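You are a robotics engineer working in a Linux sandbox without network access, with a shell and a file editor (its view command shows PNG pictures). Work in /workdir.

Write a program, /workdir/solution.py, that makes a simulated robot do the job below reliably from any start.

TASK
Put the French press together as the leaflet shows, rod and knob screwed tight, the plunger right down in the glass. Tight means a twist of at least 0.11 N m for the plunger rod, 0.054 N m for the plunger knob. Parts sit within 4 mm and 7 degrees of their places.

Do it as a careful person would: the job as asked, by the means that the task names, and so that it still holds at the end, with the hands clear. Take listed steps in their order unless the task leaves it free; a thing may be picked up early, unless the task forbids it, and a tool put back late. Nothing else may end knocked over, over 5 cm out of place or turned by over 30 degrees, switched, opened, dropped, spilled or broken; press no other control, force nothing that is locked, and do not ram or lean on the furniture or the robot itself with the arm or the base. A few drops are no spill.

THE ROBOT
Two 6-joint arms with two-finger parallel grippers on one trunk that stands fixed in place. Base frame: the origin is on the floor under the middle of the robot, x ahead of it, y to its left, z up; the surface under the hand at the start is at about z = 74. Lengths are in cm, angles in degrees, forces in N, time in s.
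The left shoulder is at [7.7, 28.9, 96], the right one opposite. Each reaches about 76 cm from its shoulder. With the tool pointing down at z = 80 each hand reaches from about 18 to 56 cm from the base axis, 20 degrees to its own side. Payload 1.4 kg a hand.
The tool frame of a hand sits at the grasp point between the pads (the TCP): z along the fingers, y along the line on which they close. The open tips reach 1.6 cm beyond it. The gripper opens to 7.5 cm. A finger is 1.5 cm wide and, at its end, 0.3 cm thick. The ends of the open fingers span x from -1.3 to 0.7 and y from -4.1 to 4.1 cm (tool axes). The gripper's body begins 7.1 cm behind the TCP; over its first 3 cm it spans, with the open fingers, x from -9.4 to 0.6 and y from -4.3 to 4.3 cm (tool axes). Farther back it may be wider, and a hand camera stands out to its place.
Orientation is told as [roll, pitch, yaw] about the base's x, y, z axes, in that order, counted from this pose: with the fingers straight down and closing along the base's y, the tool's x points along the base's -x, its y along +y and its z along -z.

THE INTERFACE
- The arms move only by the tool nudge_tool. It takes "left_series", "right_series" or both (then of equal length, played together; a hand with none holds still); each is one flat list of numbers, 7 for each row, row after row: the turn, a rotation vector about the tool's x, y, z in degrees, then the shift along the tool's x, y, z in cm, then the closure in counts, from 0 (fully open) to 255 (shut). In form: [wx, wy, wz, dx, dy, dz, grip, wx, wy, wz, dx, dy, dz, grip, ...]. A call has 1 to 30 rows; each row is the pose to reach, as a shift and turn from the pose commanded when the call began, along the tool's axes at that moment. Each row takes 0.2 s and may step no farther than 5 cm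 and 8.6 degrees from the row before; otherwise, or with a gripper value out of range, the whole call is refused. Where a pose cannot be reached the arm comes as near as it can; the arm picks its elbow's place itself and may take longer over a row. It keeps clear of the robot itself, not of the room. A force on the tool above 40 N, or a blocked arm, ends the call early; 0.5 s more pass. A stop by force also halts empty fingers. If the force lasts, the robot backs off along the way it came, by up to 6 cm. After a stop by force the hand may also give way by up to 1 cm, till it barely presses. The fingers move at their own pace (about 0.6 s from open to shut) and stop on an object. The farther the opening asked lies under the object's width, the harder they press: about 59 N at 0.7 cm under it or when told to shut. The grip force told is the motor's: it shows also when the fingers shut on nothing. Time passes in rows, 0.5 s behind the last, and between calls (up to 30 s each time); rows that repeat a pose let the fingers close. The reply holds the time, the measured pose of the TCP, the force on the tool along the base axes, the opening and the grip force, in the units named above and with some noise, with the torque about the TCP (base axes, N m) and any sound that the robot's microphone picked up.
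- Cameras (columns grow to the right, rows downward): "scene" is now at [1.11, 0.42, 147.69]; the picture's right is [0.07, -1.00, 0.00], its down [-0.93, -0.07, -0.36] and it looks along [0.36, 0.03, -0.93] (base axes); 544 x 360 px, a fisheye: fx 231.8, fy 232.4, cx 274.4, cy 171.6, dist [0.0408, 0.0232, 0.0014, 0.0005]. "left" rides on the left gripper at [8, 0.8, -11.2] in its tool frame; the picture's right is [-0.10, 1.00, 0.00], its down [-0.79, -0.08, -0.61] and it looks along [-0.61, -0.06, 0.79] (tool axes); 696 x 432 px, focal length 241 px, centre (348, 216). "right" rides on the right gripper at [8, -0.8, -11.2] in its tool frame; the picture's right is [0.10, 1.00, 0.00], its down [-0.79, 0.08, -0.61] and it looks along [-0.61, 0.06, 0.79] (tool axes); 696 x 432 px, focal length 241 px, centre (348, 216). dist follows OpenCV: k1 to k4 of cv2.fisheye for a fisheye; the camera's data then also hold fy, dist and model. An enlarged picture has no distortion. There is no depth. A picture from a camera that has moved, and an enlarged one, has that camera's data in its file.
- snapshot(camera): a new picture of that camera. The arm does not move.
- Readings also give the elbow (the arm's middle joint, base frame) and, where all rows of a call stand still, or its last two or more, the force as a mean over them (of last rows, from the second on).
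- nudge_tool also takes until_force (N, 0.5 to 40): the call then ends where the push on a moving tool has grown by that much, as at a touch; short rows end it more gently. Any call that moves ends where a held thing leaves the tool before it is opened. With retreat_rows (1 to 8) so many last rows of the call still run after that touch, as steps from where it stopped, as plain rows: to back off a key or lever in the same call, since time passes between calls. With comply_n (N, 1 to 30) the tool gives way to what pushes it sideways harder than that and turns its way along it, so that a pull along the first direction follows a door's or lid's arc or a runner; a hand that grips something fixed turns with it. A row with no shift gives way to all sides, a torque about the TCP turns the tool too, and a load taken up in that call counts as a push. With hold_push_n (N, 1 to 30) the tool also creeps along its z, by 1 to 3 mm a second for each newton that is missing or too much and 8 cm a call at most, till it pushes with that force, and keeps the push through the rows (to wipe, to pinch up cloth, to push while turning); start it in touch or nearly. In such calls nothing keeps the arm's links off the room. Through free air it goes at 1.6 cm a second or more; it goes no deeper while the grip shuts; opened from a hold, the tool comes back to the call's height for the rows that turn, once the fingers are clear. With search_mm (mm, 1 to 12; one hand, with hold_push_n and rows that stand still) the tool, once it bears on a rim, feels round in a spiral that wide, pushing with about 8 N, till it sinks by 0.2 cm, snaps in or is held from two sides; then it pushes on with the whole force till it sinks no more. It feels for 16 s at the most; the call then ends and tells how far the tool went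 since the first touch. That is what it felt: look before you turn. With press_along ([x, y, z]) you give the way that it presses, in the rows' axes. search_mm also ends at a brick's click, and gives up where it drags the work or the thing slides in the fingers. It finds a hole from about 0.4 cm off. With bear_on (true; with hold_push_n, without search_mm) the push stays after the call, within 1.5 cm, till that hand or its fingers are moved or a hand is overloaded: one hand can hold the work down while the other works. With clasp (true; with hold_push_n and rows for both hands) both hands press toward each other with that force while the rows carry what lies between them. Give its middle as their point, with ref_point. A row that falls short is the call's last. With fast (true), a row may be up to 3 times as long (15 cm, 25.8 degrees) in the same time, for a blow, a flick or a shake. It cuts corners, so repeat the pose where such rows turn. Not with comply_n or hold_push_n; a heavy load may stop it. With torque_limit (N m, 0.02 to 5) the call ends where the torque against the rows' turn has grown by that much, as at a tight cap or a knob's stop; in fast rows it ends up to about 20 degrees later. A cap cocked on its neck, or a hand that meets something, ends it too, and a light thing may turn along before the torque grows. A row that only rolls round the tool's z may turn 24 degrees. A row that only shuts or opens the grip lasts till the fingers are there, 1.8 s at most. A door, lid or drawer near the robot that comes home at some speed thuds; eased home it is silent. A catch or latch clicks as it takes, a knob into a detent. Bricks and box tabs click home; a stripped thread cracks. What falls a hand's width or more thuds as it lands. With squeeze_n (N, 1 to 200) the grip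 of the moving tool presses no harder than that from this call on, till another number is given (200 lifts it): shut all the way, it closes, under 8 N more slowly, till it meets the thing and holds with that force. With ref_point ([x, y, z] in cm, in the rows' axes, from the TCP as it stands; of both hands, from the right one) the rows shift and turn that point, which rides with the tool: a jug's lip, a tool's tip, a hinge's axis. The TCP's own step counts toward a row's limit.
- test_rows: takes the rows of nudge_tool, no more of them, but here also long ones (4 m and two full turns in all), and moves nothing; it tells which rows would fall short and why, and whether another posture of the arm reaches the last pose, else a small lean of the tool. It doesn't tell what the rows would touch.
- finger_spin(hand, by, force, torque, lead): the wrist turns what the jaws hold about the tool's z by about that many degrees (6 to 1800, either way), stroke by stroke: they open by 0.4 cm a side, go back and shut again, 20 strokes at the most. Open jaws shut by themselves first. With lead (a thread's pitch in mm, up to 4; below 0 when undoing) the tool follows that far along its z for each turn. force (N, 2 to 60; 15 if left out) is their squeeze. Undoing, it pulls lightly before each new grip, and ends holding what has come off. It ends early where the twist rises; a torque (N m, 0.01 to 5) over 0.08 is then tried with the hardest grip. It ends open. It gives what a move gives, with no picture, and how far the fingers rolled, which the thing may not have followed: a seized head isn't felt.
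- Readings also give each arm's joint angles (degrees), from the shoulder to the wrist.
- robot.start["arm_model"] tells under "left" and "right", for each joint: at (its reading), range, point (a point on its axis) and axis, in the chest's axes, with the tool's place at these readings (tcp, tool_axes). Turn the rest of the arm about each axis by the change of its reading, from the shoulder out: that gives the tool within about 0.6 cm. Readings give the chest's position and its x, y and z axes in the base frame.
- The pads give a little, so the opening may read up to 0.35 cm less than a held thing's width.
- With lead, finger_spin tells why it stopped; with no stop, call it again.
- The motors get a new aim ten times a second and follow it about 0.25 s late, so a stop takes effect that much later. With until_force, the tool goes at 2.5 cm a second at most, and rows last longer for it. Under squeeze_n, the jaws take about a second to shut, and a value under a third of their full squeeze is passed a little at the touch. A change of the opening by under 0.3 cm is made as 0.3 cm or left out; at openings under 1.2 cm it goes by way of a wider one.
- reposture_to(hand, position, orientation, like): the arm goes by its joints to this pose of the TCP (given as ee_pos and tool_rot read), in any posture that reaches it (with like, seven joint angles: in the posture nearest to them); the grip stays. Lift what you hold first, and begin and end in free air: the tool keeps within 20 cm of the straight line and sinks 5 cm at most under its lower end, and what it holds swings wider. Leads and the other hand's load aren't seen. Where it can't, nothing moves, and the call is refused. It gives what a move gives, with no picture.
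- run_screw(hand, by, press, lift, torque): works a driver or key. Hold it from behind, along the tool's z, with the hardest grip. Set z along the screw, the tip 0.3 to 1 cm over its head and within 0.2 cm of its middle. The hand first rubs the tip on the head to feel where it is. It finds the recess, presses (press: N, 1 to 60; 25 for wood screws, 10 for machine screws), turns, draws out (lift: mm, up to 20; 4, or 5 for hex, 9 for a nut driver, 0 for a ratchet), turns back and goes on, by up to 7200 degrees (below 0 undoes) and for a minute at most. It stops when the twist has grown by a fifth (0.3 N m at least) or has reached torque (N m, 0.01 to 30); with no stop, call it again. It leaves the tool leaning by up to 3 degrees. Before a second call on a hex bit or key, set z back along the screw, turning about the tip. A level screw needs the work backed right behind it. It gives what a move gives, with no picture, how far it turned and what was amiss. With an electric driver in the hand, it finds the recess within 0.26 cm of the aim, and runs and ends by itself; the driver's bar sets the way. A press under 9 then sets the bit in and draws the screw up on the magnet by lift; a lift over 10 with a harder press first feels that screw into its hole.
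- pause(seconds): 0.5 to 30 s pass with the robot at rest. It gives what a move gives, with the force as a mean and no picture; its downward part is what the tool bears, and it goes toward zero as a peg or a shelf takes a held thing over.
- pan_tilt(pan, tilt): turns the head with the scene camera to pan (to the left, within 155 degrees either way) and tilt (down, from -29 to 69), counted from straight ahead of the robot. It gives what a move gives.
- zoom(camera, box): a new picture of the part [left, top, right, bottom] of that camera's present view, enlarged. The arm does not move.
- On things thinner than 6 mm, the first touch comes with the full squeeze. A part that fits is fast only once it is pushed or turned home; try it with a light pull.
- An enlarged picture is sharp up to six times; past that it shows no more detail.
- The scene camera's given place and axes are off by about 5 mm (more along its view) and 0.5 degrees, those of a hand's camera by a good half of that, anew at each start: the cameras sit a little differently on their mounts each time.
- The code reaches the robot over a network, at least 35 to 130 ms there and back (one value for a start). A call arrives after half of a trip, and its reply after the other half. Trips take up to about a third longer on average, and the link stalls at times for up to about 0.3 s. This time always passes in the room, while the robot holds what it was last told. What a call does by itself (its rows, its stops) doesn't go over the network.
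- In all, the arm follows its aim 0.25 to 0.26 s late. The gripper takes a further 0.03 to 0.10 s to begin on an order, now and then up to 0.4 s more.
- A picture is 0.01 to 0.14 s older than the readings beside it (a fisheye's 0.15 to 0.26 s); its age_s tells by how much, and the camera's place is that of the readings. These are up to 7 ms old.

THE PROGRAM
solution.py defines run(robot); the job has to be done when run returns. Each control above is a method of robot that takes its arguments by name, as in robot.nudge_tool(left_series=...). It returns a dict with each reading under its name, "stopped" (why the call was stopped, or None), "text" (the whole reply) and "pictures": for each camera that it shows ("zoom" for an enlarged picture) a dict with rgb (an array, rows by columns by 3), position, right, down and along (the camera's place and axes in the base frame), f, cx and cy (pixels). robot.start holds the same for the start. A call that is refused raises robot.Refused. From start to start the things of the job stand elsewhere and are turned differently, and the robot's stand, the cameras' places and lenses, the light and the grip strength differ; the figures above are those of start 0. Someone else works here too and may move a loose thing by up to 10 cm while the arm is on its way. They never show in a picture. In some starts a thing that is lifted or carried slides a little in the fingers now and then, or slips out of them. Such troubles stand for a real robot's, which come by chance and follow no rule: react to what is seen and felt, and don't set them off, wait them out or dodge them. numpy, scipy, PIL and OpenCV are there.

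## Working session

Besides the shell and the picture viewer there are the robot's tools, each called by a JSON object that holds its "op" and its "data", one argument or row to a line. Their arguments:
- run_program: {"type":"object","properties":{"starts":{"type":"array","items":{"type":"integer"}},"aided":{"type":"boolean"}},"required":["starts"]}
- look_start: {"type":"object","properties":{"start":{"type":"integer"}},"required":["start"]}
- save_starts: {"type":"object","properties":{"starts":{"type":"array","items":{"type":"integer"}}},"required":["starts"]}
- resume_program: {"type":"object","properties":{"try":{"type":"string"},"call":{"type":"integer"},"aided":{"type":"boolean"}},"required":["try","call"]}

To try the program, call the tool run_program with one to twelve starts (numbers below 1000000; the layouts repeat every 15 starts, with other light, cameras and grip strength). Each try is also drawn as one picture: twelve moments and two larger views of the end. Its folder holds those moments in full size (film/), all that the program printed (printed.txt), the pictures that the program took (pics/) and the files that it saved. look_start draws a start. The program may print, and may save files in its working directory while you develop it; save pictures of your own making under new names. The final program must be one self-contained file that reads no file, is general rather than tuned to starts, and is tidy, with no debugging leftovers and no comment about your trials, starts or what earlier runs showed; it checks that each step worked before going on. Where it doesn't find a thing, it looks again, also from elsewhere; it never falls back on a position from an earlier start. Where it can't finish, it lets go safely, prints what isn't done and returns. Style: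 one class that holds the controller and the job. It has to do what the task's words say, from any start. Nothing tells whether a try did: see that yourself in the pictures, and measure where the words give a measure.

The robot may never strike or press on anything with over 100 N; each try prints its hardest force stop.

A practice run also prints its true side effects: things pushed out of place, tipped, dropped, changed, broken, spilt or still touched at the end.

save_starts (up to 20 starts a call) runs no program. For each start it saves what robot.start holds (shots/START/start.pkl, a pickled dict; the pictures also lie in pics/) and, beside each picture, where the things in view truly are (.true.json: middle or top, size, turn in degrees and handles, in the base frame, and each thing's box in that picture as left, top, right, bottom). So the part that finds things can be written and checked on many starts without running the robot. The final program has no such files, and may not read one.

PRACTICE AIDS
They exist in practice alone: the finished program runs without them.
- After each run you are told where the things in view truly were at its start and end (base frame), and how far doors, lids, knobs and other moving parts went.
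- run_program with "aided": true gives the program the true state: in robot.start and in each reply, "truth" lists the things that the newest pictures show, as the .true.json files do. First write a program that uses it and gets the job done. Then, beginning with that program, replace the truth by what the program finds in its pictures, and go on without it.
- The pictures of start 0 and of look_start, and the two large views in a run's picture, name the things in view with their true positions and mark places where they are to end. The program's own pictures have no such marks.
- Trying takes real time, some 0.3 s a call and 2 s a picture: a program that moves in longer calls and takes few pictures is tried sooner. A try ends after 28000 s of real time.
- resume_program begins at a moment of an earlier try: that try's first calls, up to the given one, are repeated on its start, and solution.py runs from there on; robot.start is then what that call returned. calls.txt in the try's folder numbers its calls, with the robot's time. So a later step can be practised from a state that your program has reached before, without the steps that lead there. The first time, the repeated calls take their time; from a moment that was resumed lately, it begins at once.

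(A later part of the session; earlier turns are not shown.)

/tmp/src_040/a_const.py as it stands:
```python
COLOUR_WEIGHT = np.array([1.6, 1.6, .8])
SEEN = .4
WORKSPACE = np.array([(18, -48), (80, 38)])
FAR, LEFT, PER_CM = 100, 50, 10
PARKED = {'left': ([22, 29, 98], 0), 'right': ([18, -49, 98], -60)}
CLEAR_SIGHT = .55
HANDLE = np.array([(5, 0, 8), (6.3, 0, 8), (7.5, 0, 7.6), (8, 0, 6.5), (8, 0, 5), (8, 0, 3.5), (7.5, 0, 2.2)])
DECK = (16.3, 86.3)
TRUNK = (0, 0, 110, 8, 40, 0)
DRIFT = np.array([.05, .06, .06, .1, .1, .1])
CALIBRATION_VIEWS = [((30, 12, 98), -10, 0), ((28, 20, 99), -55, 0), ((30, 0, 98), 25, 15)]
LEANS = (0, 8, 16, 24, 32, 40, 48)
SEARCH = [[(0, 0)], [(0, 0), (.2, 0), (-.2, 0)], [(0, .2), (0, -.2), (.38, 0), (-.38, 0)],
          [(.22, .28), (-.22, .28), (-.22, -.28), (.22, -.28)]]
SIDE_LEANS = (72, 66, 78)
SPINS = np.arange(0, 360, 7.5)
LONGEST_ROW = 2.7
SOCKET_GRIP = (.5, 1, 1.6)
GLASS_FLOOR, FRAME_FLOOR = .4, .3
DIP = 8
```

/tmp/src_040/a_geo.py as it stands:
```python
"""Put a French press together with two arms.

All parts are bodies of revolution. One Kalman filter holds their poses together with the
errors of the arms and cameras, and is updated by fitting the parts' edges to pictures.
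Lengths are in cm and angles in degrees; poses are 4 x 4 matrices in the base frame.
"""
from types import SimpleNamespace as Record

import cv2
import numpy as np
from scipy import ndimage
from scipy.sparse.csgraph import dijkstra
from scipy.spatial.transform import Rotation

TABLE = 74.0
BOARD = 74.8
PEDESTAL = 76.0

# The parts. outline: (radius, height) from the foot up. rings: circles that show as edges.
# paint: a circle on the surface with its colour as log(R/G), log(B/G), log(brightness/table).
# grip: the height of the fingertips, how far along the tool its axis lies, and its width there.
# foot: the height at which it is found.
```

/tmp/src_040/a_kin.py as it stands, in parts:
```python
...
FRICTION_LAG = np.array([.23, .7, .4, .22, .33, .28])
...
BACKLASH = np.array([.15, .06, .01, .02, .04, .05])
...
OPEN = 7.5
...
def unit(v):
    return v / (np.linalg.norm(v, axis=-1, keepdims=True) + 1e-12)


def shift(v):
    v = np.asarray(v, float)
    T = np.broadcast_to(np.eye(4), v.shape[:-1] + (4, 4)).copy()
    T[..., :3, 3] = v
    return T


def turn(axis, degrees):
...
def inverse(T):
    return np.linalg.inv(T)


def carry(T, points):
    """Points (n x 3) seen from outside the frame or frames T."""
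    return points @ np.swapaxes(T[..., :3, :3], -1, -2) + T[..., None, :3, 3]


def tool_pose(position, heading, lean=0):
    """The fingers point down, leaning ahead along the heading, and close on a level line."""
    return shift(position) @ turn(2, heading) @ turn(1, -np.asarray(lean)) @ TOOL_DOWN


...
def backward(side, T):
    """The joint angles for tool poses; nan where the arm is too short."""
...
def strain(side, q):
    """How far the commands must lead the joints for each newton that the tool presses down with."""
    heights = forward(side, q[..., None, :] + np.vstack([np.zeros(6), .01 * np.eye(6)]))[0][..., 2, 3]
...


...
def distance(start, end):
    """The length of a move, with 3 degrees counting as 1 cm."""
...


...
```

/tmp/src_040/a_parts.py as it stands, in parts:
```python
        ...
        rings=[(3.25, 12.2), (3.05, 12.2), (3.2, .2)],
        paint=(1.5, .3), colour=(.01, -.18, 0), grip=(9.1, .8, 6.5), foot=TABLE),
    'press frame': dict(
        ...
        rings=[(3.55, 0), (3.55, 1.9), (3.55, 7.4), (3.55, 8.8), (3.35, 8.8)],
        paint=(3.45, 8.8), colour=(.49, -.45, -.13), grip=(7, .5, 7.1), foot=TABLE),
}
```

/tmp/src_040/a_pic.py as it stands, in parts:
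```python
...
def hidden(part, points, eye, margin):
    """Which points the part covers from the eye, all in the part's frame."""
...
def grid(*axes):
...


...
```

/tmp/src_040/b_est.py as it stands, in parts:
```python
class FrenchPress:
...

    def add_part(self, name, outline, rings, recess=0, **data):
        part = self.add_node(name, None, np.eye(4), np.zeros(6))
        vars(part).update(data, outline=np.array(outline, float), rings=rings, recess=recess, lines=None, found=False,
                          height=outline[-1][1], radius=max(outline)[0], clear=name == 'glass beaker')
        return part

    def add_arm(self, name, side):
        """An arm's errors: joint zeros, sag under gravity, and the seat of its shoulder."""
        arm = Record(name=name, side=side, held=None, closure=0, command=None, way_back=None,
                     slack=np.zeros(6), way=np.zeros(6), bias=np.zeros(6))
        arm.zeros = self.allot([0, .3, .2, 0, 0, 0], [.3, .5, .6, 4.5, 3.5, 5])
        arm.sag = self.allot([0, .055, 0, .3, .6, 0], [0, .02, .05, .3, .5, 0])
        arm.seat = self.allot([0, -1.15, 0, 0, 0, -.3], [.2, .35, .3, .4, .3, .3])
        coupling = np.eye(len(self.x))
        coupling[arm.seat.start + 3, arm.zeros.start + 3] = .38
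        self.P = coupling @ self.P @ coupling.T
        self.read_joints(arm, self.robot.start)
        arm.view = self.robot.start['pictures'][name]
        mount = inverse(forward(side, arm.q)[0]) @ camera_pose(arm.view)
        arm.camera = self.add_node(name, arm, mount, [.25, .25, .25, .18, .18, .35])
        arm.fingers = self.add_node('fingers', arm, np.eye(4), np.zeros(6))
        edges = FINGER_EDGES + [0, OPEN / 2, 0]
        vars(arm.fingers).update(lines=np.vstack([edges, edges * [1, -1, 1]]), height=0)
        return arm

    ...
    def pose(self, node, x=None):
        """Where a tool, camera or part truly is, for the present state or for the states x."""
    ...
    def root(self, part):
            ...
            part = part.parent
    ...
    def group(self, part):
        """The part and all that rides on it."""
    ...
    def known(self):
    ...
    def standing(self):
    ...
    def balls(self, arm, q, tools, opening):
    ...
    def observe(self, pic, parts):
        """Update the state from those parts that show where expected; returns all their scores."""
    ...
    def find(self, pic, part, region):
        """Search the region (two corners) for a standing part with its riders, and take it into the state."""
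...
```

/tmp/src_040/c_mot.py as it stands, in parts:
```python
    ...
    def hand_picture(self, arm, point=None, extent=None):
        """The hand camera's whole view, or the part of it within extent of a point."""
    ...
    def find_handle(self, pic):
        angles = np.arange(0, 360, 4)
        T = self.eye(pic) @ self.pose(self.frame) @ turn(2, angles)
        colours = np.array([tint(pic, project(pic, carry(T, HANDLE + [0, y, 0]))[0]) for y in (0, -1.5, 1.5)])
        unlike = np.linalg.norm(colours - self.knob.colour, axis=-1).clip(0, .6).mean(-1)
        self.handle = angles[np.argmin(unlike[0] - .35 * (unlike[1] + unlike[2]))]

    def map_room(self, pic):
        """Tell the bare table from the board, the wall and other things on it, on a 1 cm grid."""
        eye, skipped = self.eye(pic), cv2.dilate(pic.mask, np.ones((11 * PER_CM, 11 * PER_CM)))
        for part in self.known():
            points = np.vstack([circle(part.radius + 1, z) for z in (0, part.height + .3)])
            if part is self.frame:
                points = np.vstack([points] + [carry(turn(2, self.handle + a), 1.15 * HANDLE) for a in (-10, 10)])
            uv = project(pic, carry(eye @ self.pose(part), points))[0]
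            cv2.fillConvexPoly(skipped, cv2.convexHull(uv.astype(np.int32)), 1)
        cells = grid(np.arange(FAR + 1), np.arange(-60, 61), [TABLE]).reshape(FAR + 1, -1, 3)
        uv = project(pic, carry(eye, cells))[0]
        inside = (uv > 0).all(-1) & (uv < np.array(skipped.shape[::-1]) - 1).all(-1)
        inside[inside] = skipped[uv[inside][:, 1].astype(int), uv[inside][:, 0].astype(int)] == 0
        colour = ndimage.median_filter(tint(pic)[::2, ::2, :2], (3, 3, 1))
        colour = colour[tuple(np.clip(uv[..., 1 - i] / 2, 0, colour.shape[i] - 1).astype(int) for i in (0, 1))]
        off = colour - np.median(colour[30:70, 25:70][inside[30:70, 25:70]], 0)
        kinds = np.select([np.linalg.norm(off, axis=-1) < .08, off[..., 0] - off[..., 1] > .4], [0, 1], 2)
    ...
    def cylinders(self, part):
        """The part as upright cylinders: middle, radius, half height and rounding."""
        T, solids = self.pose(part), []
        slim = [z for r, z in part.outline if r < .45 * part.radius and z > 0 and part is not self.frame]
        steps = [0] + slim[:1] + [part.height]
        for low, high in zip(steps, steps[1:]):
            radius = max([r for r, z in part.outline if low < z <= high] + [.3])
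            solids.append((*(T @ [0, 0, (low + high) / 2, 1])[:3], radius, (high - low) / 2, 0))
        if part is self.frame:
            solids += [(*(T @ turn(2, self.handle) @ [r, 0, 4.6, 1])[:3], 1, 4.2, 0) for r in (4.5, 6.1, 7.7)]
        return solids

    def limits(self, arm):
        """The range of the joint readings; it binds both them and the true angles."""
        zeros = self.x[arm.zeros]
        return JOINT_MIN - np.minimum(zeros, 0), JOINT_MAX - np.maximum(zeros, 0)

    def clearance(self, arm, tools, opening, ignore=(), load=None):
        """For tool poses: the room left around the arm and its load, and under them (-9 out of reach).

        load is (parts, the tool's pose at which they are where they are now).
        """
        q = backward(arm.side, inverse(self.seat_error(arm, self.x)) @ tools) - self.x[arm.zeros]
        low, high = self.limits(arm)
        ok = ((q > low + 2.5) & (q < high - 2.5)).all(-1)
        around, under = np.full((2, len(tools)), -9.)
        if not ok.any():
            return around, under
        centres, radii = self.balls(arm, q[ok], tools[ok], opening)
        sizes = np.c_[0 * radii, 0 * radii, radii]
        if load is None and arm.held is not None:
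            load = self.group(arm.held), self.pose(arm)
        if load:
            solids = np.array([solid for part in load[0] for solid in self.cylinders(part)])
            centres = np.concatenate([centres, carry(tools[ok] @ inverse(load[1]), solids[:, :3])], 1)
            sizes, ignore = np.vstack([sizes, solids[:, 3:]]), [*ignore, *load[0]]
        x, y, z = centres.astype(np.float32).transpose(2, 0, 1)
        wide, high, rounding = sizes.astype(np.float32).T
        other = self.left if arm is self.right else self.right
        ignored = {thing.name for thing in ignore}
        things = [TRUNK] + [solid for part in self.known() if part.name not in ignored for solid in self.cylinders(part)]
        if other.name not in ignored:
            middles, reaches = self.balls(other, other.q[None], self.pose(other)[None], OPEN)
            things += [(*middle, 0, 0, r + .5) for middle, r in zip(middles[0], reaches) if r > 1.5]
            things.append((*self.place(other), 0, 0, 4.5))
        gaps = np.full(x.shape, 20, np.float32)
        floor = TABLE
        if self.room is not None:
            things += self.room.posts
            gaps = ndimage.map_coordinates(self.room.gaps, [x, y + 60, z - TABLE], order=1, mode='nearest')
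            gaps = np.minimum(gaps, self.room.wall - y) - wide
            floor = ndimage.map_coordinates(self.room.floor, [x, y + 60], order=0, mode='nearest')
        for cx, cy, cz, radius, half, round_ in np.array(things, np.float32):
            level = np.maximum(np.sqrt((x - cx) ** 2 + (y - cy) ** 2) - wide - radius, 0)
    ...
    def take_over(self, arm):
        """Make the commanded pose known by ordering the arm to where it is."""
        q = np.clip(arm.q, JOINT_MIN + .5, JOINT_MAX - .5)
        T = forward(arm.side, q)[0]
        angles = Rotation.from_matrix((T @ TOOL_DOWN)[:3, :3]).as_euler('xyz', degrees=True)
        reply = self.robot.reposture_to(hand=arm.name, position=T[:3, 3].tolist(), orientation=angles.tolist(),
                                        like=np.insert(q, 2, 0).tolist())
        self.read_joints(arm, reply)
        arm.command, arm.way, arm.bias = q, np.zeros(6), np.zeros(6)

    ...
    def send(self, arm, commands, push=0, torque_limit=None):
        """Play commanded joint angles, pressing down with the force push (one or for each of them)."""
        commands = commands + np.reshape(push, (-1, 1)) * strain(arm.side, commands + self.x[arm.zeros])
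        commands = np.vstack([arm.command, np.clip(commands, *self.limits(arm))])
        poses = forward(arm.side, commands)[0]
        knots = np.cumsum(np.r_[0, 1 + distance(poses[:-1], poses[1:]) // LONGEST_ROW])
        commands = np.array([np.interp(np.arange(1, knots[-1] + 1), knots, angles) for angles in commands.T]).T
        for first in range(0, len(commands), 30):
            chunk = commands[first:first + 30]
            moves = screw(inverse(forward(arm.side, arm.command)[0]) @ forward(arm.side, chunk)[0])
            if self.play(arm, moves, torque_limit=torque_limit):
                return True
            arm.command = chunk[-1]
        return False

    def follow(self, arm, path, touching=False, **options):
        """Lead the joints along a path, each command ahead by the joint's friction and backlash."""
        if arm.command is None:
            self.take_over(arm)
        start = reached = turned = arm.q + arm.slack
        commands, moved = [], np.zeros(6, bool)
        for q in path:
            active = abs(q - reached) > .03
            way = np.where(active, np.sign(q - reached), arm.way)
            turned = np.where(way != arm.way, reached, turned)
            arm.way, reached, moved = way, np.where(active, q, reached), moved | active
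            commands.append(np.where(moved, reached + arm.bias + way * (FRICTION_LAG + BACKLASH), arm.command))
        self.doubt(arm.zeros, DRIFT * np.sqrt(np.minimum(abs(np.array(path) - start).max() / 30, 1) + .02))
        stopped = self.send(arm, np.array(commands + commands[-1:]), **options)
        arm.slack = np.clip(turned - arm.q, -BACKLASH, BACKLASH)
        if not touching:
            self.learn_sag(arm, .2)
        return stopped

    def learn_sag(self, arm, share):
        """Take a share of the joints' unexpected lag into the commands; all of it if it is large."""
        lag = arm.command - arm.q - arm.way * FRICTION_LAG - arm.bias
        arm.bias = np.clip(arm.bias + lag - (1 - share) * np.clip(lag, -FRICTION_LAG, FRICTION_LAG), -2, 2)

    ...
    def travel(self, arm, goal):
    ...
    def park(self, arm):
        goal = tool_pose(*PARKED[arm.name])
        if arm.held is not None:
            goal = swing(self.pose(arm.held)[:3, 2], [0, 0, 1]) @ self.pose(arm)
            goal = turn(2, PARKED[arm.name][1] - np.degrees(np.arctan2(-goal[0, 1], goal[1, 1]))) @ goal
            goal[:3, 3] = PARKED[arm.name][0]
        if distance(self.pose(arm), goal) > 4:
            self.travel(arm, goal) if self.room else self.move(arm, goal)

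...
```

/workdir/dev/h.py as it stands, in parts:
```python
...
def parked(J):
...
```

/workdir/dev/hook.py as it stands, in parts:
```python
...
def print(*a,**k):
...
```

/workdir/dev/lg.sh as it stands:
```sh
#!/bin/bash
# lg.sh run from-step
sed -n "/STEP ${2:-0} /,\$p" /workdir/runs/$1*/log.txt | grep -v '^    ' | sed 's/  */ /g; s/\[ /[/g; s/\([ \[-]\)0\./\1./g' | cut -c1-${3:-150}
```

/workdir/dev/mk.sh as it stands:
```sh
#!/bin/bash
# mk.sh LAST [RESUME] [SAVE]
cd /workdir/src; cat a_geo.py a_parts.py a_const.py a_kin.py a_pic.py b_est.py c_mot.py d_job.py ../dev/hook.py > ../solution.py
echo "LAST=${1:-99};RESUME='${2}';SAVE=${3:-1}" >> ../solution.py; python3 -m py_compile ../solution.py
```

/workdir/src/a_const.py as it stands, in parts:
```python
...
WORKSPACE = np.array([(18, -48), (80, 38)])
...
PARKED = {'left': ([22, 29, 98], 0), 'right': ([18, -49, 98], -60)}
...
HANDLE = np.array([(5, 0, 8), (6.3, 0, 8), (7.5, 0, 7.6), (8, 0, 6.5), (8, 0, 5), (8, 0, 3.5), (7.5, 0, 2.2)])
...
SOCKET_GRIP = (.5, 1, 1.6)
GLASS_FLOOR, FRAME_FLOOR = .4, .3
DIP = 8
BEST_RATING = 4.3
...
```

```bash
ls -t /tmp/bash_jobs.*/ | head -3; d=$(ls -dt /tmp/bash_jobs.*/* | sed -n 2p); ls -la $d
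```

```text
74ec3bf994b4
total 120
drwxr-xr-x  9 agent agent  4096 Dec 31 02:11 .
drwxr-xr-x 22 root  root   4096 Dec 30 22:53 ..
drwxr-xr-x  2 agent agent  4096 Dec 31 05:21 __pycache__
drwxr-xr-x  2 agent agent  4096 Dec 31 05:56 dev
-rw-r--r--  1 agent agent   506 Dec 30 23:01 lay.py
drwxr-xr-x  2 agent agent  4096 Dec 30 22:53 pics
drwxr-xr-x 52 agent agent  4096 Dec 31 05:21 runs
drwxr-xr-x 17 agent agent  4096 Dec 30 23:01 shots
-rw-r--r--  1 agent agent 81786 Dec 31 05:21 solution.py
drwxr-xr-x  2 agent agent  4096 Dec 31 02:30 src
drwxr-xr-x  3 agent agent  4096 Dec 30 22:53 start0
```

```bash
cd /workdir; cat > dev/ed.py <<'E'
def sub(p,*pairs):
    p='/workdir/'+p;s=open(p).read()
    for a,b in pairs:
        if s.count(a)!=1: print('FAILED',p,s.count(a),a[:70]);continue
        s=s.replace(a,b)
    open(p,'w').write(s)
def cut(p,a,b,new):
    p='/workdir/'+p;s=open(p).read();i=s.index(a);j=s.index(b,i) if b else len(s);open(p,'w').write(s[:i]+new+s[j:])
E
python3 - <<'E'
exec(open('/workdir/dev/ed.py').read())
sub('src/a_parts.py',("grip=(9.1, .8, 6.5), foot=TABLE)","grip=(9.1, .8, 6.5), foot=TABLE, weight=1.2)"),("grip=(7, .5, 7.1), foot=TABLE)","grip=(7, .5, 7.1), foot=TABLE, weight=1.2)"))
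sub('src/a_geo.py',("# foot: the height at which it is found.","# foot: the height at which it is found. recess: the hollow under its bore. weight: in N."))
sub('src/a_const.py',("GLASS_FLOOR, FRAME_FLOOR = .4, .3","FLOOR = .4\nTOP_LEANS = (32, 24, 40, 48, 56, 64)"))
sub('src/b_est.py',("rings, recess=0, **data)","rings, recess=0, weight=.2, **data)"),
 ("rings=rings, recess=recess, lines=None, found=False,\n                          height=outline[-1][1], radius=max(outline)[0], clear=name == 'glass beaker')",
  "rings=rings, recess=recess, weight=weight,\n                          height=outline[-1][1], radius=max(outline)[0], clear=name == 'glass beaker',\n                          lines=None, found=False)"),
 ("slack=np.zeros(6), way=np.zeros(6), bias=np.zeros(6))","slack=np.zeros(6), way=np.zeros(6), bias=np.zeros(6), lead=np.zeros(6))"))
sub('src/c_mot.py',
 ("arm.command, arm.way, arm.bias = q, np.zeros(6), np.zeros(6)","arm.command = q\n        arm.way = arm.bias = arm.lead = np.zeros(6)"),
 ("""        commands = commands + np.reshape(push, (-1, 1)) * strain(arm.side, commands + self.x[arm.zeros])
        commands = np.vstack([arm.command, np.clip(commands, *self.limits(arm))])
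""","""        weight = sum(part.weight for part in self.group(arm.held)) if arm.held else 0
        leads = (np.reshape(push, (-1, 1)) - weight) * strain(arm.side, commands + self.x[arm.zeros])
        commands, arm.lead = np.vstack([arm.command, np.clip(commands + leads, *self.limits(arm))]), leads[-1]
"""),
 ("(FRICTION_LAG + BACKLASH), arm.command))","(FRICTION_LAG + BACKLASH), arm.command - arm.lead))"),
 ("lag = arm.command - arm.q - arm.way","lag = arm.command - arm.lead - arm.q - arm.way"),
 ("FRICTION_LAG), -2, 2)","FRICTION_LAG), -3, 3)"),
 ("""        if part is self.frame:
            solids += [(*(T @ turn(2, self.handle) @ [r, 0, 4.6, 1])[:3], 1, 4.2, 0) for r in (4.5, 6.1, 7.7)]
        return solids
""","""        return solids

    def handle_cylinders(self):
        T = self.pose(self.frame) @ turn(2, self.handle)
        return [(*(T @ [r, 0, 4.6, 1])[:3], 1, 4.2, 0) for r in (4.5, 6.1, 7.7) if self.frame.found]
"""),
 ("ignore=(), load=None):","ignore=(), laden=True):"),
 ("load is (parts, the tool's pose at which they are where they are now).","Of the things to ignore, parts count as absent and the other arm as parked."),
 ("""        unlike = np.linalg.norm(colours - self.knob.colour, axis=-1).clip(0, .6).mean(-1)
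""","""        unlike = np.linalg.norm(colours - self.knob.colour, axis=-1).clip(0, .6)
        for part in self.known():
            if self.root(part) is not self.frame and not part.clear:
                back = inverse(self.eye(pic) @ self.pose(part))
                points, eye = carry(back @ T, HANDLE).reshape(-1, 3), back[:3, 3]
                covered = hidden(part, points + 20 * unit(points - eye), eye, .3)
                unlike[:, covered.reshape(len(angles), -1)] = .4
        unlike = unlike.mean(-1)
"""))
cut('src/c_mot.py',"        if load is None and arm.held","        x, y, z = centres.astype","""        handle = self.handle_cylinders()
        if laden and arm.held is not None:
            solids = [solid for part in self.group(arm.held) for solid in self.cylinders(part)]
            solids = np.array(solids + handle * (arm.held is self.frame))
            centres = np.concatenate([centres, carry(tools[ok] @ inverse(self.pose(arm)), solids[:, :3])], 1)
            sizes, ignore = np.vstack([sizes, solids[:, 3:]]), [*ignore, *self.group(arm.held)]
""")
cut('src/c_mot.py',"        if other.name not in ignored:","        gaps = np.full(x.shape","""        hand = tool_pose(*PARKED[other.name]) if other.name in ignored else self.pose(other)
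        middles, reaches = self.balls(other, np.nan_to_num(backward(other.side, hand[None])), hand[None], OPEN)
        things += [(*middle, 0, 0, r + .5) for middle, r in zip(middles[0], reaches) if r > 1.5]
        things += [(*hand[:3, 3], 0, 0, 4.5)] + handle * (arm.held is not self.frame)
""")
cut('src/c_mot.py',"        goal = tool_pose(*PARKED[arm.name])","        if distance(self.pose(arm), goal) > 4",'''        """Take the hand out of the way and out of sight, as far as its load allows."""
        goal = tool_pose(*PARKED[arm.name])
        if arm.held is not None:
            hold = inverse(self.pose(arm.held)) @ self.pose(arm)
            hold[:3, 3] = 0
            steps = grid([0, 4, 8, 14, 20], [0, -5, -10, -15], [0, 4, 8], [-40, -20, 0, 20])
            goals = shift(goal[:3, 3] + steps[:, :3]) @ turn(2, PARKED[arm.name][1] + steps[:, 3]) @ hold
            room = np.minimum(*self.clearance(arm, goals, arm.opening))
            goal = goals[np.argmax(np.minimum(room, 4) - abs(steps) @ [.1, .05, .05, .01])]
''')
open('/workdir/src/c_mot.py','a').write('''
    def missing(self):
        return [part for part in self.parts.values() if part.parent is None and not part.found]

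    def search(self):
        """Look for the missing parts with the hands' cameras."""
        for arm in self.arms:
            for (x, y), heading, lean in SEARCH_VIEWS:
                goal = tool_pose([x, y * arm.side, 99], heading * arm.side, lean)
                if self.missing() and arm.held is None and self.clearance(arm, goal[None], OPEN)[0][0] > 2:
                    self.travel(arm, goal)
                    pic = self.hand_picture(arm)
                    self.observe(pic, self.standing())
                    for part in self.missing():
                        if self.find(pic, part, WORKSPACE) and part is self.frame:
                            self.find_handle(pic)
            self.park(arm)
''')
open('/workdir/src/a_const.py','a').write("SEARCH_VIEWS = [((28, 22), 0, 0), ((28, 0), -30, 0), ((45, 12), 0, 20), ((45, 0), -50, 20), ((32, 38), 0, 10)]\n")
sub('dev/plan.py',("    return J\n","    J.room.posts=list(J.room.posts)\n    return J\n"))
E
cd dev; python3 u4.py 0 1 2 3 4 5; cd ..; python3 dev/plan.py /tmp/J[0-5].pkl
```

```text
0 12 [0.05 0.05 0.  ] 6.8s handle 224 [222.] wall 43.0
1 12 [0.14 0.15 0.  ] 6.2s handle 24 [28.] wall 49.0
2 12 [0.05 0.05 0.  ] 6.4s handle 132 [126.] wall 43.0
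3 12 [0.17 0.1  0.  ] 6.0s handle 220 [216.] wall 43.0
4 12 [0.13 0.08 0.  ] 6.2s handle 68 [74.] wall 42.0
5 12 [0.05 0.03 0.  ] 6.1s handle 260 [262.] wall 43.0
J0.pkl cro:l32 ->(35,0) sil:l0/7 spa:l8/6 gol:l0/8 spi:l0/8 rod:l24/8[23] turn:l202 turn:l52 gua:r16/7 lid:r16/7 bus:r16/5 kno:r32/7[21] turn:l150 kno:r64/6 bea:r72/8 3s
J1.pkl cro:r32 ->(36,1) sil:l0/7 spa:l0/7 gol:l0/8 spi:l0/8 rod:l16/9[23] turn:l202 turn:r68 gua:r16/7 lid:r16/7 bus:r16/7 kno:r16/9[17] turn:l150 kno:l56/7 bea:l72/9 2s
J2.pkl cro:l0 ->(35,-2) sil:l24/6 spa:l24/6 gol:l0/7 spi:l0/8 rod:l48/6[22] turn:r202 turn:l75 gua:r16/7 lid:r48/4 bus:r8/8 kno:l16/8[17] turn:r158 kno:r56/7 bea:r72/8 3s
J3.pkl cro:r24 ->(28,-2) sil:l0/6 spa:l0/6 gol:l0/7 spi:l0/7 rod:l32/7[24] turn:l202 turn:l60 gua:r8/8 lid:r8/8 bus:r0/7 kno:l16/9[22] turn:r202 kno:r48/7 bea:r72/8 3s
J4.pkl cro:r40 ->(35,1) sil:l0/7 spa:l0/7 gol:l0/7 spi:l0/8 rod:l24/8[23] turn:l202 turn:r52 gua:r16/7 lid:r16/7 bus:l8/8 kno:r16/9[18] turn:l165 kno:r40/8 bea:r72/8 3s
J5.pkl cro:l0 ->(32,0) sil:l0/6 spa:l24/6 gol:l0/7 spi:l0/8 rod:l40/7[22] turn:l202 turn:l68 gua:r24/7 lid:r16/7 bus:l0/6 kno:r16/7[22] turn:l172 kno:r48/7 bea:r72/8 3s
```

```bash
cd /workdir; df -h . | tail -1; du -sh runs; dev/mk.sh 99
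```

```text
/dev/vda        252G  3.2G   79G   4% /
1.7G	runs
```

{"op": "run_program", "data": {
  "starts": [1,2,3,4],
  "aided": true
}}

```text
start 1: the program ran to its end; ended at 53 s after 26 calls; force stops 0; side effects: none; picture: runs/041_start1/film.png
truly, at the start (base frame, cm): press frame middle [62.6, 16.8, 78.4], turned 28.0 degrees; glass beaker middle [48.9, 2.6, 80.1], turned 124.0 degrees; cross plate middle [59.3, -10.8, 75.8], turned -100.0 degrees; silver mesh middle [43.8, 30.6, 76.2], turned -91.0 degrees; red spacer middle [43.6, 21.6, 76.2], turned -91.0 degrees; gold mesh middle [34.8, 30.8, 76.2], turned -91.0 degrees; spiral plate middle [34.6, 21.8, 76.3], turned -91.0 degrees; splash guard middle [37.9, -29.3, 75.2], turned -130.0 degrees; copper lid middle [40.7, -9.9, 75.3], turned 9.0 degrees; guide bush middle [52.2, -22.3, 74.4], turned 160.0 degrees; plunger rod middle [50.2, 26.0, 83.1], turned 179.0 degrees; plunger knob middle [42.9, -20.2, 75.5], turned 80.0 degrees; price sign middle [38.0, -47.0, 77.0], turned -86.0 degrees; drying board middle [41.7, 26.2, 75.3], turned -91.0 degrees; slate middle [54.0, -46.0, 74.7], turned -90.0 degrees
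truly, at the end (base frame, cm): press frame middle [62.6, 16.8, 78.4], turned 28.0 degrees; glass beaker middle [48.9, 2.6, 80.1], turned 124.0 degrees; cross plate middle [59.3, -10.8, 75.8], turned -100.0 degrees; silver mesh middle [43.8, 30.6, 76.2], turned -91.0 degrees; red spacer middle [43.6, 21.6, 76.2], turned -91.0 degrees; gold mesh middle [34.8, 30.8, 76.2], turned -91.0 degrees; spiral plate middle [34.6, 21.8, 76.3], turned -91.0 degrees; splash guard middle [37.9, -29.3, 75.2], turned -130.0 degrees; copper lid middle [40.7, -9.9, 75.3], turned 9.0 degrees; guide bush middle [52.2, -22.3, 74.4], turned 160.0 degrees; plunger rod middle [50.2, 26.0, 83.1], turned 179.0 degrees; plunger knob middle [42.9, -20.2, 75.5], turned 80.0 degrees; drying board middle [41.7, 26.2, 75.3], turned -91.0 degrees
failed at step 0 <run_path>.Trouble: it went wrong 5 times

start 2: the program ran to its end; ended at 1374 s after 600 calls; force stops 0; side effects: fp cross on the floor; fp coarse on the floor; fp seal on the floor; fp fine on the floor; fp spiral on the floor; fp rod on the floor; picture: runs/041_start2/film.png
truly, at the start (base frame, cm): press frame middle [49.5, -20.0, 78.4], turned 126.0 degrees; glass beaker middle [58.0, -33.9, 80.1], turned -109.0 degrees; cross plate middle [39.5, 16.4, 75.8], turned 128.0 degrees; silver mesh middle [62.0, 24.7, 76.2], turned -103.0 degrees; red spacer middle [59.9, 16.0, 76.2], turned -103.0 degrees; gold mesh middle [53.3, 26.8, 76.2], turned -103.0 degrees; spiral plate middle [51.2, 18.1, 76.3], turned -103.0 degrees; splash guard middle [51.2, -2.9, 75.2], turned -71.0 degrees; copper lid middle [69.6, -23.2, 75.3], turned -42.0 degrees; guide bush middle [34.2, -19.6, 74.4], turned -99.0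 degrees; plunger rod middle [67.3, 18.8, 83.1], turned 167.0 degrees; plunger knob middle [38.1, -11.1, 75.5], turned 24.0 degrees; drying board middle [59.0, 20.8, 75.3], turned -103.0 degrees
truly, at the end (base frame, cm): press frame middle [49.5, -20.0, 78.4], turned 126.0 degrees; glass beaker middle [58.0, -33.9, 80.1], turned -109.0 degrees; cross plate middle [-47.1, -141.6, 2.9], turned -101.0 degrees; splash guard middle [-58.0, -139.6, 3.2], turned -100.0 degrees; copper lid middle [-70.0, -136.3, 1.8], turned 147.0 degrees; plunger rod middle [-56.1, -139.9, 3.1], turned 77.0 degrees; plunger knob middle [38.8, -5.6, 75.2], turned -42.0 degrees; price sign middle [38.0, -57.0, 77.0], turned -86.0 degrees; slate middle [54.0, -56.0, 74.7], turned -90.0 degrees; drying board middle [59.0, 20.7, 75.3], turned -103.0 degrees
failed at step 12 <run_path>.Trouble: it went wrong 5 times

start 3: the program ran to its end; ended at 1606 s after 720 calls; force stops 0; side effects: fp cross on the floor; fp coarse on the floor; fp seal on the floor; fp fine on the floor; fp spiral on the floor; fp rod on the floor; picture: runs/041_start3/film.png
truly, at the start (base frame, cm): press frame middle [57.8, -4.6, 78.4], turned -144.0 degrees; glass beaker middle [49.7, -23.9, 80.1], turned -59.0 degrees; cross plate middle [62.3, -26.3, 75.8], turned 56.0 degrees; silver mesh middle [55.4, 26.4, 76.2], turned -86.0 degrees; red spacer middle [56.0, 17.4, 76.2], turned -86.0 degrees; gold mesh middle [46.4, 25.7, 76.2], turned -86.0 degrees; spiral plate middle [47.0, 16.8, 76.3], turned -86.0 degrees; splash guard middle [31.4, -23.2, 75.2], turned -71.0 degrees; copper lid middle [36.4, 1.1, 75.3], turned 96.0 degrees; guide bush middle [46.1, -11.2, 74.4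], turned 26.0 degrees; plunger rod middle [62.2, 22.3, 83.1], turned -176.0 degrees; plunger knob middle [29.3, -14.4, 75.5], turned -153.0 degrees; price sign middle [33.0, -57.0, 77.0], turned -86.0 degrees; drying board middle [53.7, 21.7, 75.3], turned -86.0 degrees; slate middle [49.0, -56.0, 74.7], turned -90.0 degrees
truly, at the end (base frame, cm): press frame middle [57.8, -4.6, 78.4], turned -144.0 degrees; glass beaker middle [49.7, -23.9, 80.1], turned -59.0 degrees; price sign middle [33.0, -57.0, 77.0], turned -86.0 degrees; slate middle [49.0, -56.0, 74.7], turned -90.0 degrees; drying board middle [53.7, 21.7, 75.3], turned -86.0 degrees
failed at step 13 <run_path>.Trouble: it went wrong 5 times

start 4: the program ran to its end; ended at 56 s after 27 calls; force stops 0; side effects: none; picture: runs/041_start4/film.png
truly, at the start (base frame, cm): press frame middle [69.0, -14.8, 78.4], turned 74.0 degrees; glass beaker middle [49.3, -25.8, 80.1], turned -71.0 degrees; cross plate middle [63.2, -3.1, 75.8], turned -3.0 degrees; silver mesh middle [52.4, 24.9, 76.2], turned -120.0 degrees; red spacer middle [48.0, 17.1, 76.2], turned -120.0 degrees; gold mesh middle [44.6, 29.4, 76.2], turned -120.0 degrees; spiral plate middle [40.2, 21.6, 76.3], turned -120.0 degrees; splash guard middle [52.1, -6.8, 75.2], turned 19.0 degrees; copper lid middle [50.4, -40.3, 75.3], turned -46.0 degrees; guide bush middle [31.5, -10.6, 74.4], turned 101.0 degrees; plunger rod middle [55.8, 17.8, 83.1], turned 150.0 degrees; plunger knob middle [42.8, -16.3, 75.5], turned -121.0 degrees; drying board middle [48.5, 22.0, 75.3], turned -120.0 degrees
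truly, at the end (base frame, cm): press frame middle [69.0, -14.8, 78.4], turned 74.0 degrees; glass beaker middle [49.3, -25.8, 80.1], turned -71.0 degrees; cross plate middle [63.2, -3.1, 75.8], turned -3.0 degrees; silver mesh middle [52.4, 24.9, 76.2], turned -120.0 degrees; red spacer middle [48.0, 17.1, 76.2], turned -120.0 degrees; gold mesh middle [44.6, 29.4, 76.2], turned -120.0 degrees; spiral plate middle [40.2, 21.6, 76.3], turned -120.0 degrees; splash guard middle [52.1, -6.8, 75.2], turned 19.0 degrees; copper lid middle [50.4, -40.3, 75.3], turned -46.0 degrees; guide bush middle [31.5, -10.6, 74.4], turned 101.0 degrees; plunger rod middle [55.8, 17.8, 83.1], turned 150.0 degrees; plunger knob middle [42.8, -16.3, 75.5], turned -121.0 degrees; drying board middle [48.5, 22.0, 75.3], turned -120.0 degrees
failed at step 0 <run_path>.Trouble: it went wrong 5 times
```

```bash
cd /workdir; for s in 1 4; do echo == $s; grep -v '^  o\|^    ' runs/041_start$s/log.txt | cut -c1-200 | head -12; done; for s in 2 3; do echo == $s; grep -E 'STEP|>>|RECOVER|missing|  c[0-9]' runs/041_start$s/log.txt | cut -c1-160; done
```

```text
== 1
STEP 0 call 0 t 0.0
  route l 1 [22. 29. 98.] 0.0s
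>> Trying again: there is no clear way for the right hand.
 RECOVER call 26
>> Trying again: there is no clear way for the right hand.
 RECOVER call 26
>> Trying again: there is no clear way for the right hand.
 RECOVER call 26
>> Trying again: there is no clear way for the right hand.
 RECOVER call 26
>> Trying again: there is no clear way for the right hand.
Traceback (most recent call last):
== 4
STEP 0 call 0 t 0.0
  route l 1 [22. 29. 98.] 0.0s
>> Trying again: there is no clear way for the right hand.
 RECOVER call 27
>> Trying again: there is no clear way for the right hand.
 RECOVER call 27
>> Trying again: there is no clear way for the right hand.
 RECOVER call 27
>> Trying again: there is no clear way for the right hand.
 RECOVER call 27
>> Trying again: there is no clear way for the right hand.
Traceback (most recent call last):
== 2
STEP 0 call 0 t 0.0
STEP 1 call 28 t 64.7
STEP 2 call 47 t 103.9
STEP 3 call 93 t 193.5
STEP 4 call 121 t 249.9
STEP 5 call 152 t 312.5
STEP 6 call 196 t 396.3
STEP 7 call 229 t 464.3
STEP 8 call 342 t 796.7
STEP 9 call 361 t 841.5
STEP 10 call 394 t 919.4
STEP 11 call 427 t 991.7
STEP 12 call 459 t 1058.5
>> Trying again: the plunger knob does not go onto the plunger rod.
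 RECOVER call 534
 found [('cro', array([75.,  0.])), ('gla', array([ 58., -34.])), ('fra', array([ 51., -22.]))] missing []
  c553 heard: thud
>> Trying again: the plunger knob is not where it was.
 RECOVER call 559
 found [('cro', array([74.,  0.])), ('kno', array([38., -6.])), ('gla', array([ 58., -34.])), ('fra', array([ 51., -22.]))] missing []
>> Trying again: the plunger knob is out of reach.
 RECOVER call 574
 found [('cro', array([74.,  0.])), ('kno', array([38., -5.])), ('gla', array([ 58., -34.])), ('fra', array([ 51., -22.]))] missing []
>> Trying again: the plunger knob is out of reach.
 RECOVER call 587
 found [('cro', array([74.,  0.])), ('kno', array([38., -5.])), ('gla', array([ 58., -34.])), ('fra', array([ 51., -22.]))] missing []
>> Trying again: the plunger knob is out of reach.
== 3
STEP 0 call 0 t 0.0
STEP 1 call 28 t 63.0
>> Trying again: the cross plate is not where it was.
 RECOVER call 32
 found [('cro', array([ 59., -31.])), ('sil', array([55., 26.])), ('red', array([56., 17.])), ('gol', array([46., 26.])), ('spi', array([47., 17.])), ('rod', ar
STEP 2 call 63 t 142.1
STEP 3 call 91 t 204.4
STEP 4 call 119 t 261.6
STEP 5 call 145 t 311.4
STEP 6 call 171 t 360.6
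STEP 7 call 226 t 482.7
>> Trying again: there is no clear way for the right hand.
 RECOVER call 229
 found [('cro', array([29., -2.])), ('gua', array([ 31., -23.])), ('lid', array([36.,  1.])), ('bus', array([ 46., -11.])), ('kno', array([ 29., -15.])), ('gla'
STEP 8 call 344 t 820.7
  c361 left hand out of reach, approached as far as the arm can: row 9 (row 9: the arm would meet the robot's body; short by 0.3 cm and 1.0 degrees)
>> Trying again: the left arm was stopped (out of reach).
 RECOVER call 361
 found [('cro', array([29., -2.])), ('gua', array([ 31., -23.])), ('lid', array([36.,  1.])), ('bus', array([ 46., -11.])), ('kno', array([ 29., -15.])), ('gla'
STEP 9 call 389 t 915.0
STEP 10 call 420 t 985.1
STEP 11 call 448 t 1043.3
STEP 12 call 478 t 1106.7
>> Trying again: the plunger knob does not go onto the plunger rod.
 RECOVER call 548
 found [('cro', array([23., 32.])), ('gla', array([ 49., -24.])), ('fra', array([59., -3.]))] missing []
>> Trying again: the cross plate is not where it was.
 RECOVER call 608
 found [('cro', array([21., 36.])), ('gla', array([ 49., -24.])), ('fra', array([59., -3.]))] missing []
>> Trying again: the cross plate is not where it was.
 RECOVER call 625
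 found [('cro', array([21., 36.])), ('gla', array([ 49., -24.])), ('fra', array([59., -3.]))] missing []
  c651 heard: thud, thud
>> Trying again: the plunger knob is not where it was.
 RECOVER call 652
 found [('cro', array([67., -2.])), ('gla', array([ 49., -24.])), ('fra', array([59., -3.]))] missing []
STEP 13 call 668 t 1503.7
>> Trying again: there is no room to turn the plunger knob.
 RECOVER call 668
 found [('cro', array([67., -2.])), ('gla', array([ 49., -24.])), ('fra', array([59., -3.]))] missing []
>> Trying again: there is no room to turn the plunger knob.
 RECOVER call 681
 found [('cro', array([67., -2.])), ('gla', array([ 49., -24.])), ('fra', array([59., -3.]))] missing []
>> Trying again: there is no room to turn the plunger knob.
 RECOVER call 694
 found [('cro', array([67., -2.])), ('gla', array([ 49., -24.])), ('fra', array([59., -3.]))] missing []
>> Trying again: there is no room to turn the plunger knob.
 RECOVER call 707
 found [('cro', array([67., -2.])), ('gla', array([ 49., -24.])), ('fra', array([59., -3.]))] missing []
>> Trying again: there is no room to turn the plunger knob.
```

```bash
cd /workdir; dev/lg.sh 041_start2 9 170 | head -75
```

```text
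STEP 9 call 361 t 841.5
 pick right splash guard lean 16 q [31. 62. 57. 45. 90. 1.]
 route l 3 [22. 29. 98.] .1s
 route r 4 [51. -3. 80.] .2s
 o95 c367 r f240 gua74 lid78 | .6 .30
 settle [-.05 -.11 -.09] 2
 o96 c371 r f240 gua72 lid75 fra52 | .2 .13
 settle [.14 .05 .05] 4
 width 1.67 31.3
 route r 3 [35. -3. 99.] .1s
 o97 c379 r f240 cro67 sil65 red53 gol61 spi57 rod65 lid82 kno85 fra62 | .5 .24 held [. -. . -. -.]
 o98 c379 r f240 gua79 | .0 .00 held [.17 -.67 .02 .02 -.03]
 settle [-.04 . -.01] 1
 o99 c382 r f692 rod77 gua67 | .0 .02 held [.02 .08 . . .03]
 o100 c382 s f1368 cro66 sil59 red80 gol63 spi73 rod79 gua87 kno67 | .0 .05 held [.04 .02 -. . -. ]
 settle [.08 .04 .08] 1
 o101 c385 r f688 rod76 gua67 | .0 .01 held [-.02 .01 . -. .01]
 o102 c385 s f1368 cro68 sil57 red78 gol62 spi72 rod79 gua88 kno69 | .0 .02 held [. -.02 . . -. ]
 LOWER [. .] [-.01 .06 -.86]
 SINK 6.6 of 6.4 [-.8 -1.2 .5]
 o103 c394 r f240 cro61 sil38 red49 gol64 spi69 rod63 gua73 lid83 fra65 | .1 .08
 err gol[-.13 -.06 -. ] spi[-.13 .04 -. ] rod[-.13 .04 -. ] gua[-.13 -.06 -.4 ] [('rod', [76.6, 93.3]), ('gua', [77.7, 80.3])] rel [122.0, 172.0]
STEP 10 call 394 t 919.4
 pick right copper lid lean 48 q [12. 71. 49. 20. 120. 31.]
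 route r 4 [69. -23. 80.] .1s
 o104 c398 r f240 lid69 gla60 | .4 .30
 settle [-.09 -.02 -.21] 1
 o105 c401 r f240 lid73 gla60 | .1 .03
 settle [.01 .03 .11] 3
 width 2.17 30.9
 route r 3 [35. -3. 99.] .2s
 o106 c409 r f240 rod61 | .2 .09 held [-. -. -. . -.]
 o107 c409 r f240 lid68 | .0 .00 held [.02 .86 -.13 .03 .1 ]
 settle [-. -.06 -.07] 2
 o108 c413 r f629 rod75 lid69 | .2 .11 held [-.05 -.39 -.02 -.01 -.06]
 o109 c413 s f1368 cro63 sil61 red76 gol71 spi77 rod73 gua67 lid67 kno67 | .2 .11 held [-.05 .85 -.1 .01 . ]
 settle [-.05 -. -.01] 3
 o110 c418 r f625 rod82 lid69 | .1 .11 held [-.04 -.42 .03 -.01 . ]
 o111 c418 s f1366 cro51 sil69 red75 gol70 spi74 rod67 gua72 lid74 kno63 | .1 .08 held [.06 .05 . .01 -. ]
 LOWER [. .] [-.1 . -.8]
 SINK 6.8 of 6.8 [.1 .2 -.4]
 o112 c427 r f240 rod60 | .2 .12
 err spi[-.07 .2 -. ] rod[-.07 .2 -. ] gua[-.07 .2 -.18] lid[-.07 .2 -.1 ] [('gua', [77.8, 80.2]), ('lid', [79.3, 82.0])] rel [122.0, 172.0]
STEP 11 call 427 t 991.7
 pick right guide bush lean 8 q [20. 27. 126. 19. 90. -2.]
 route r 3 [34. -20. 79.] .1s
 o113 c430 r f240 cro44 sil73 red73 gol73 spi56 gua83 lid70 bus83 gla60 | .6 .27
 settle [-.17 -.02 -.05] 1
 o114 c433 r f240 cro56 sil67 red74 gol66 spi61 lid64 bus85 gla54 | .2 .07
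 settle [-. -.09 .01] 2
 width 1.48 31.0
 route r 3 [36. -3. 98.] .1s
 o115 c439 r f240 cro60 red53 spi65 rod66 gua53 lid68 kno80 fra67 | .4 .22 held [-. -. . . .]
 o116 c439 r f240 bus74 | .0 .00 held [.01 -.6 .08 .01 .06]
 settle [.02 . -.09] 4
 o117 c445 r f646 rod73 lid70 bus72 | .1 .04 held [.21 -.81 .01 .01 -. ]
 o118 c445 s f1368 cro58 sil60 red70 gol72 spi76 rod79 gua73 lid72 kno68 | .0 .04 held [-. . . -. -.]
 settle [-. .12 .19] 3
 o119 c450 r f646 rod68 lid66 bus71 | .1 .06 held [.13 -.19 .01 . -. ]
 o120 c450 s f1368 cro55 sil65 red73 gol72 spi75 rod78 gua72 lid70 kno68 | .0 .00 held [-. . . -. -.]
 LOWER [. .] [-.06 -.06 -.93]
 SINK 6.0 of 6.0 [.9 1.8 .8]
 o121 c459 r f240 cro66 spi71 rod61 gua62 lid73 bus62 kno79 fra66 | .2 .17
 err rod[-.16 -.07 . ] gua[-.16 -.07 -.17] lid[-.16 -.07 -.04] bus[-.16 -.07 . ] [('lid', [79.3, 82.0]), ('bus', [82.0, 82.9])] rel [122.0, 172.0]
STEP 12 call 459 t 1058.5
 pick right plunger knob lean 24 q [26. 34. 111. 29. 66. -78.]
 route r 2 [38. -11. 80.] .1s
 o122 c462 r f240 cro39 sil75 red71 gol64 spi58 gua73 lid67 kno69 | .4 .21
 settle [.11 -.01 .11] 1
 o123 c465 r f240 cro42 sil70 red67 gol64 spi58 gua79 lid65 kno73 | .0 .03
 settle [.08 -.01 -.04] 2
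 width 2.51 52.4
 route r 3 [36. -3. 98.] .1s
 o124 c471 r f240 rod69 lid76 bus80 | .3 .17 held [. . . -. .]
 o125 c471 r f240 kno76 | .0 .00 held [-.13 .99 -.11 .02 .01]
```

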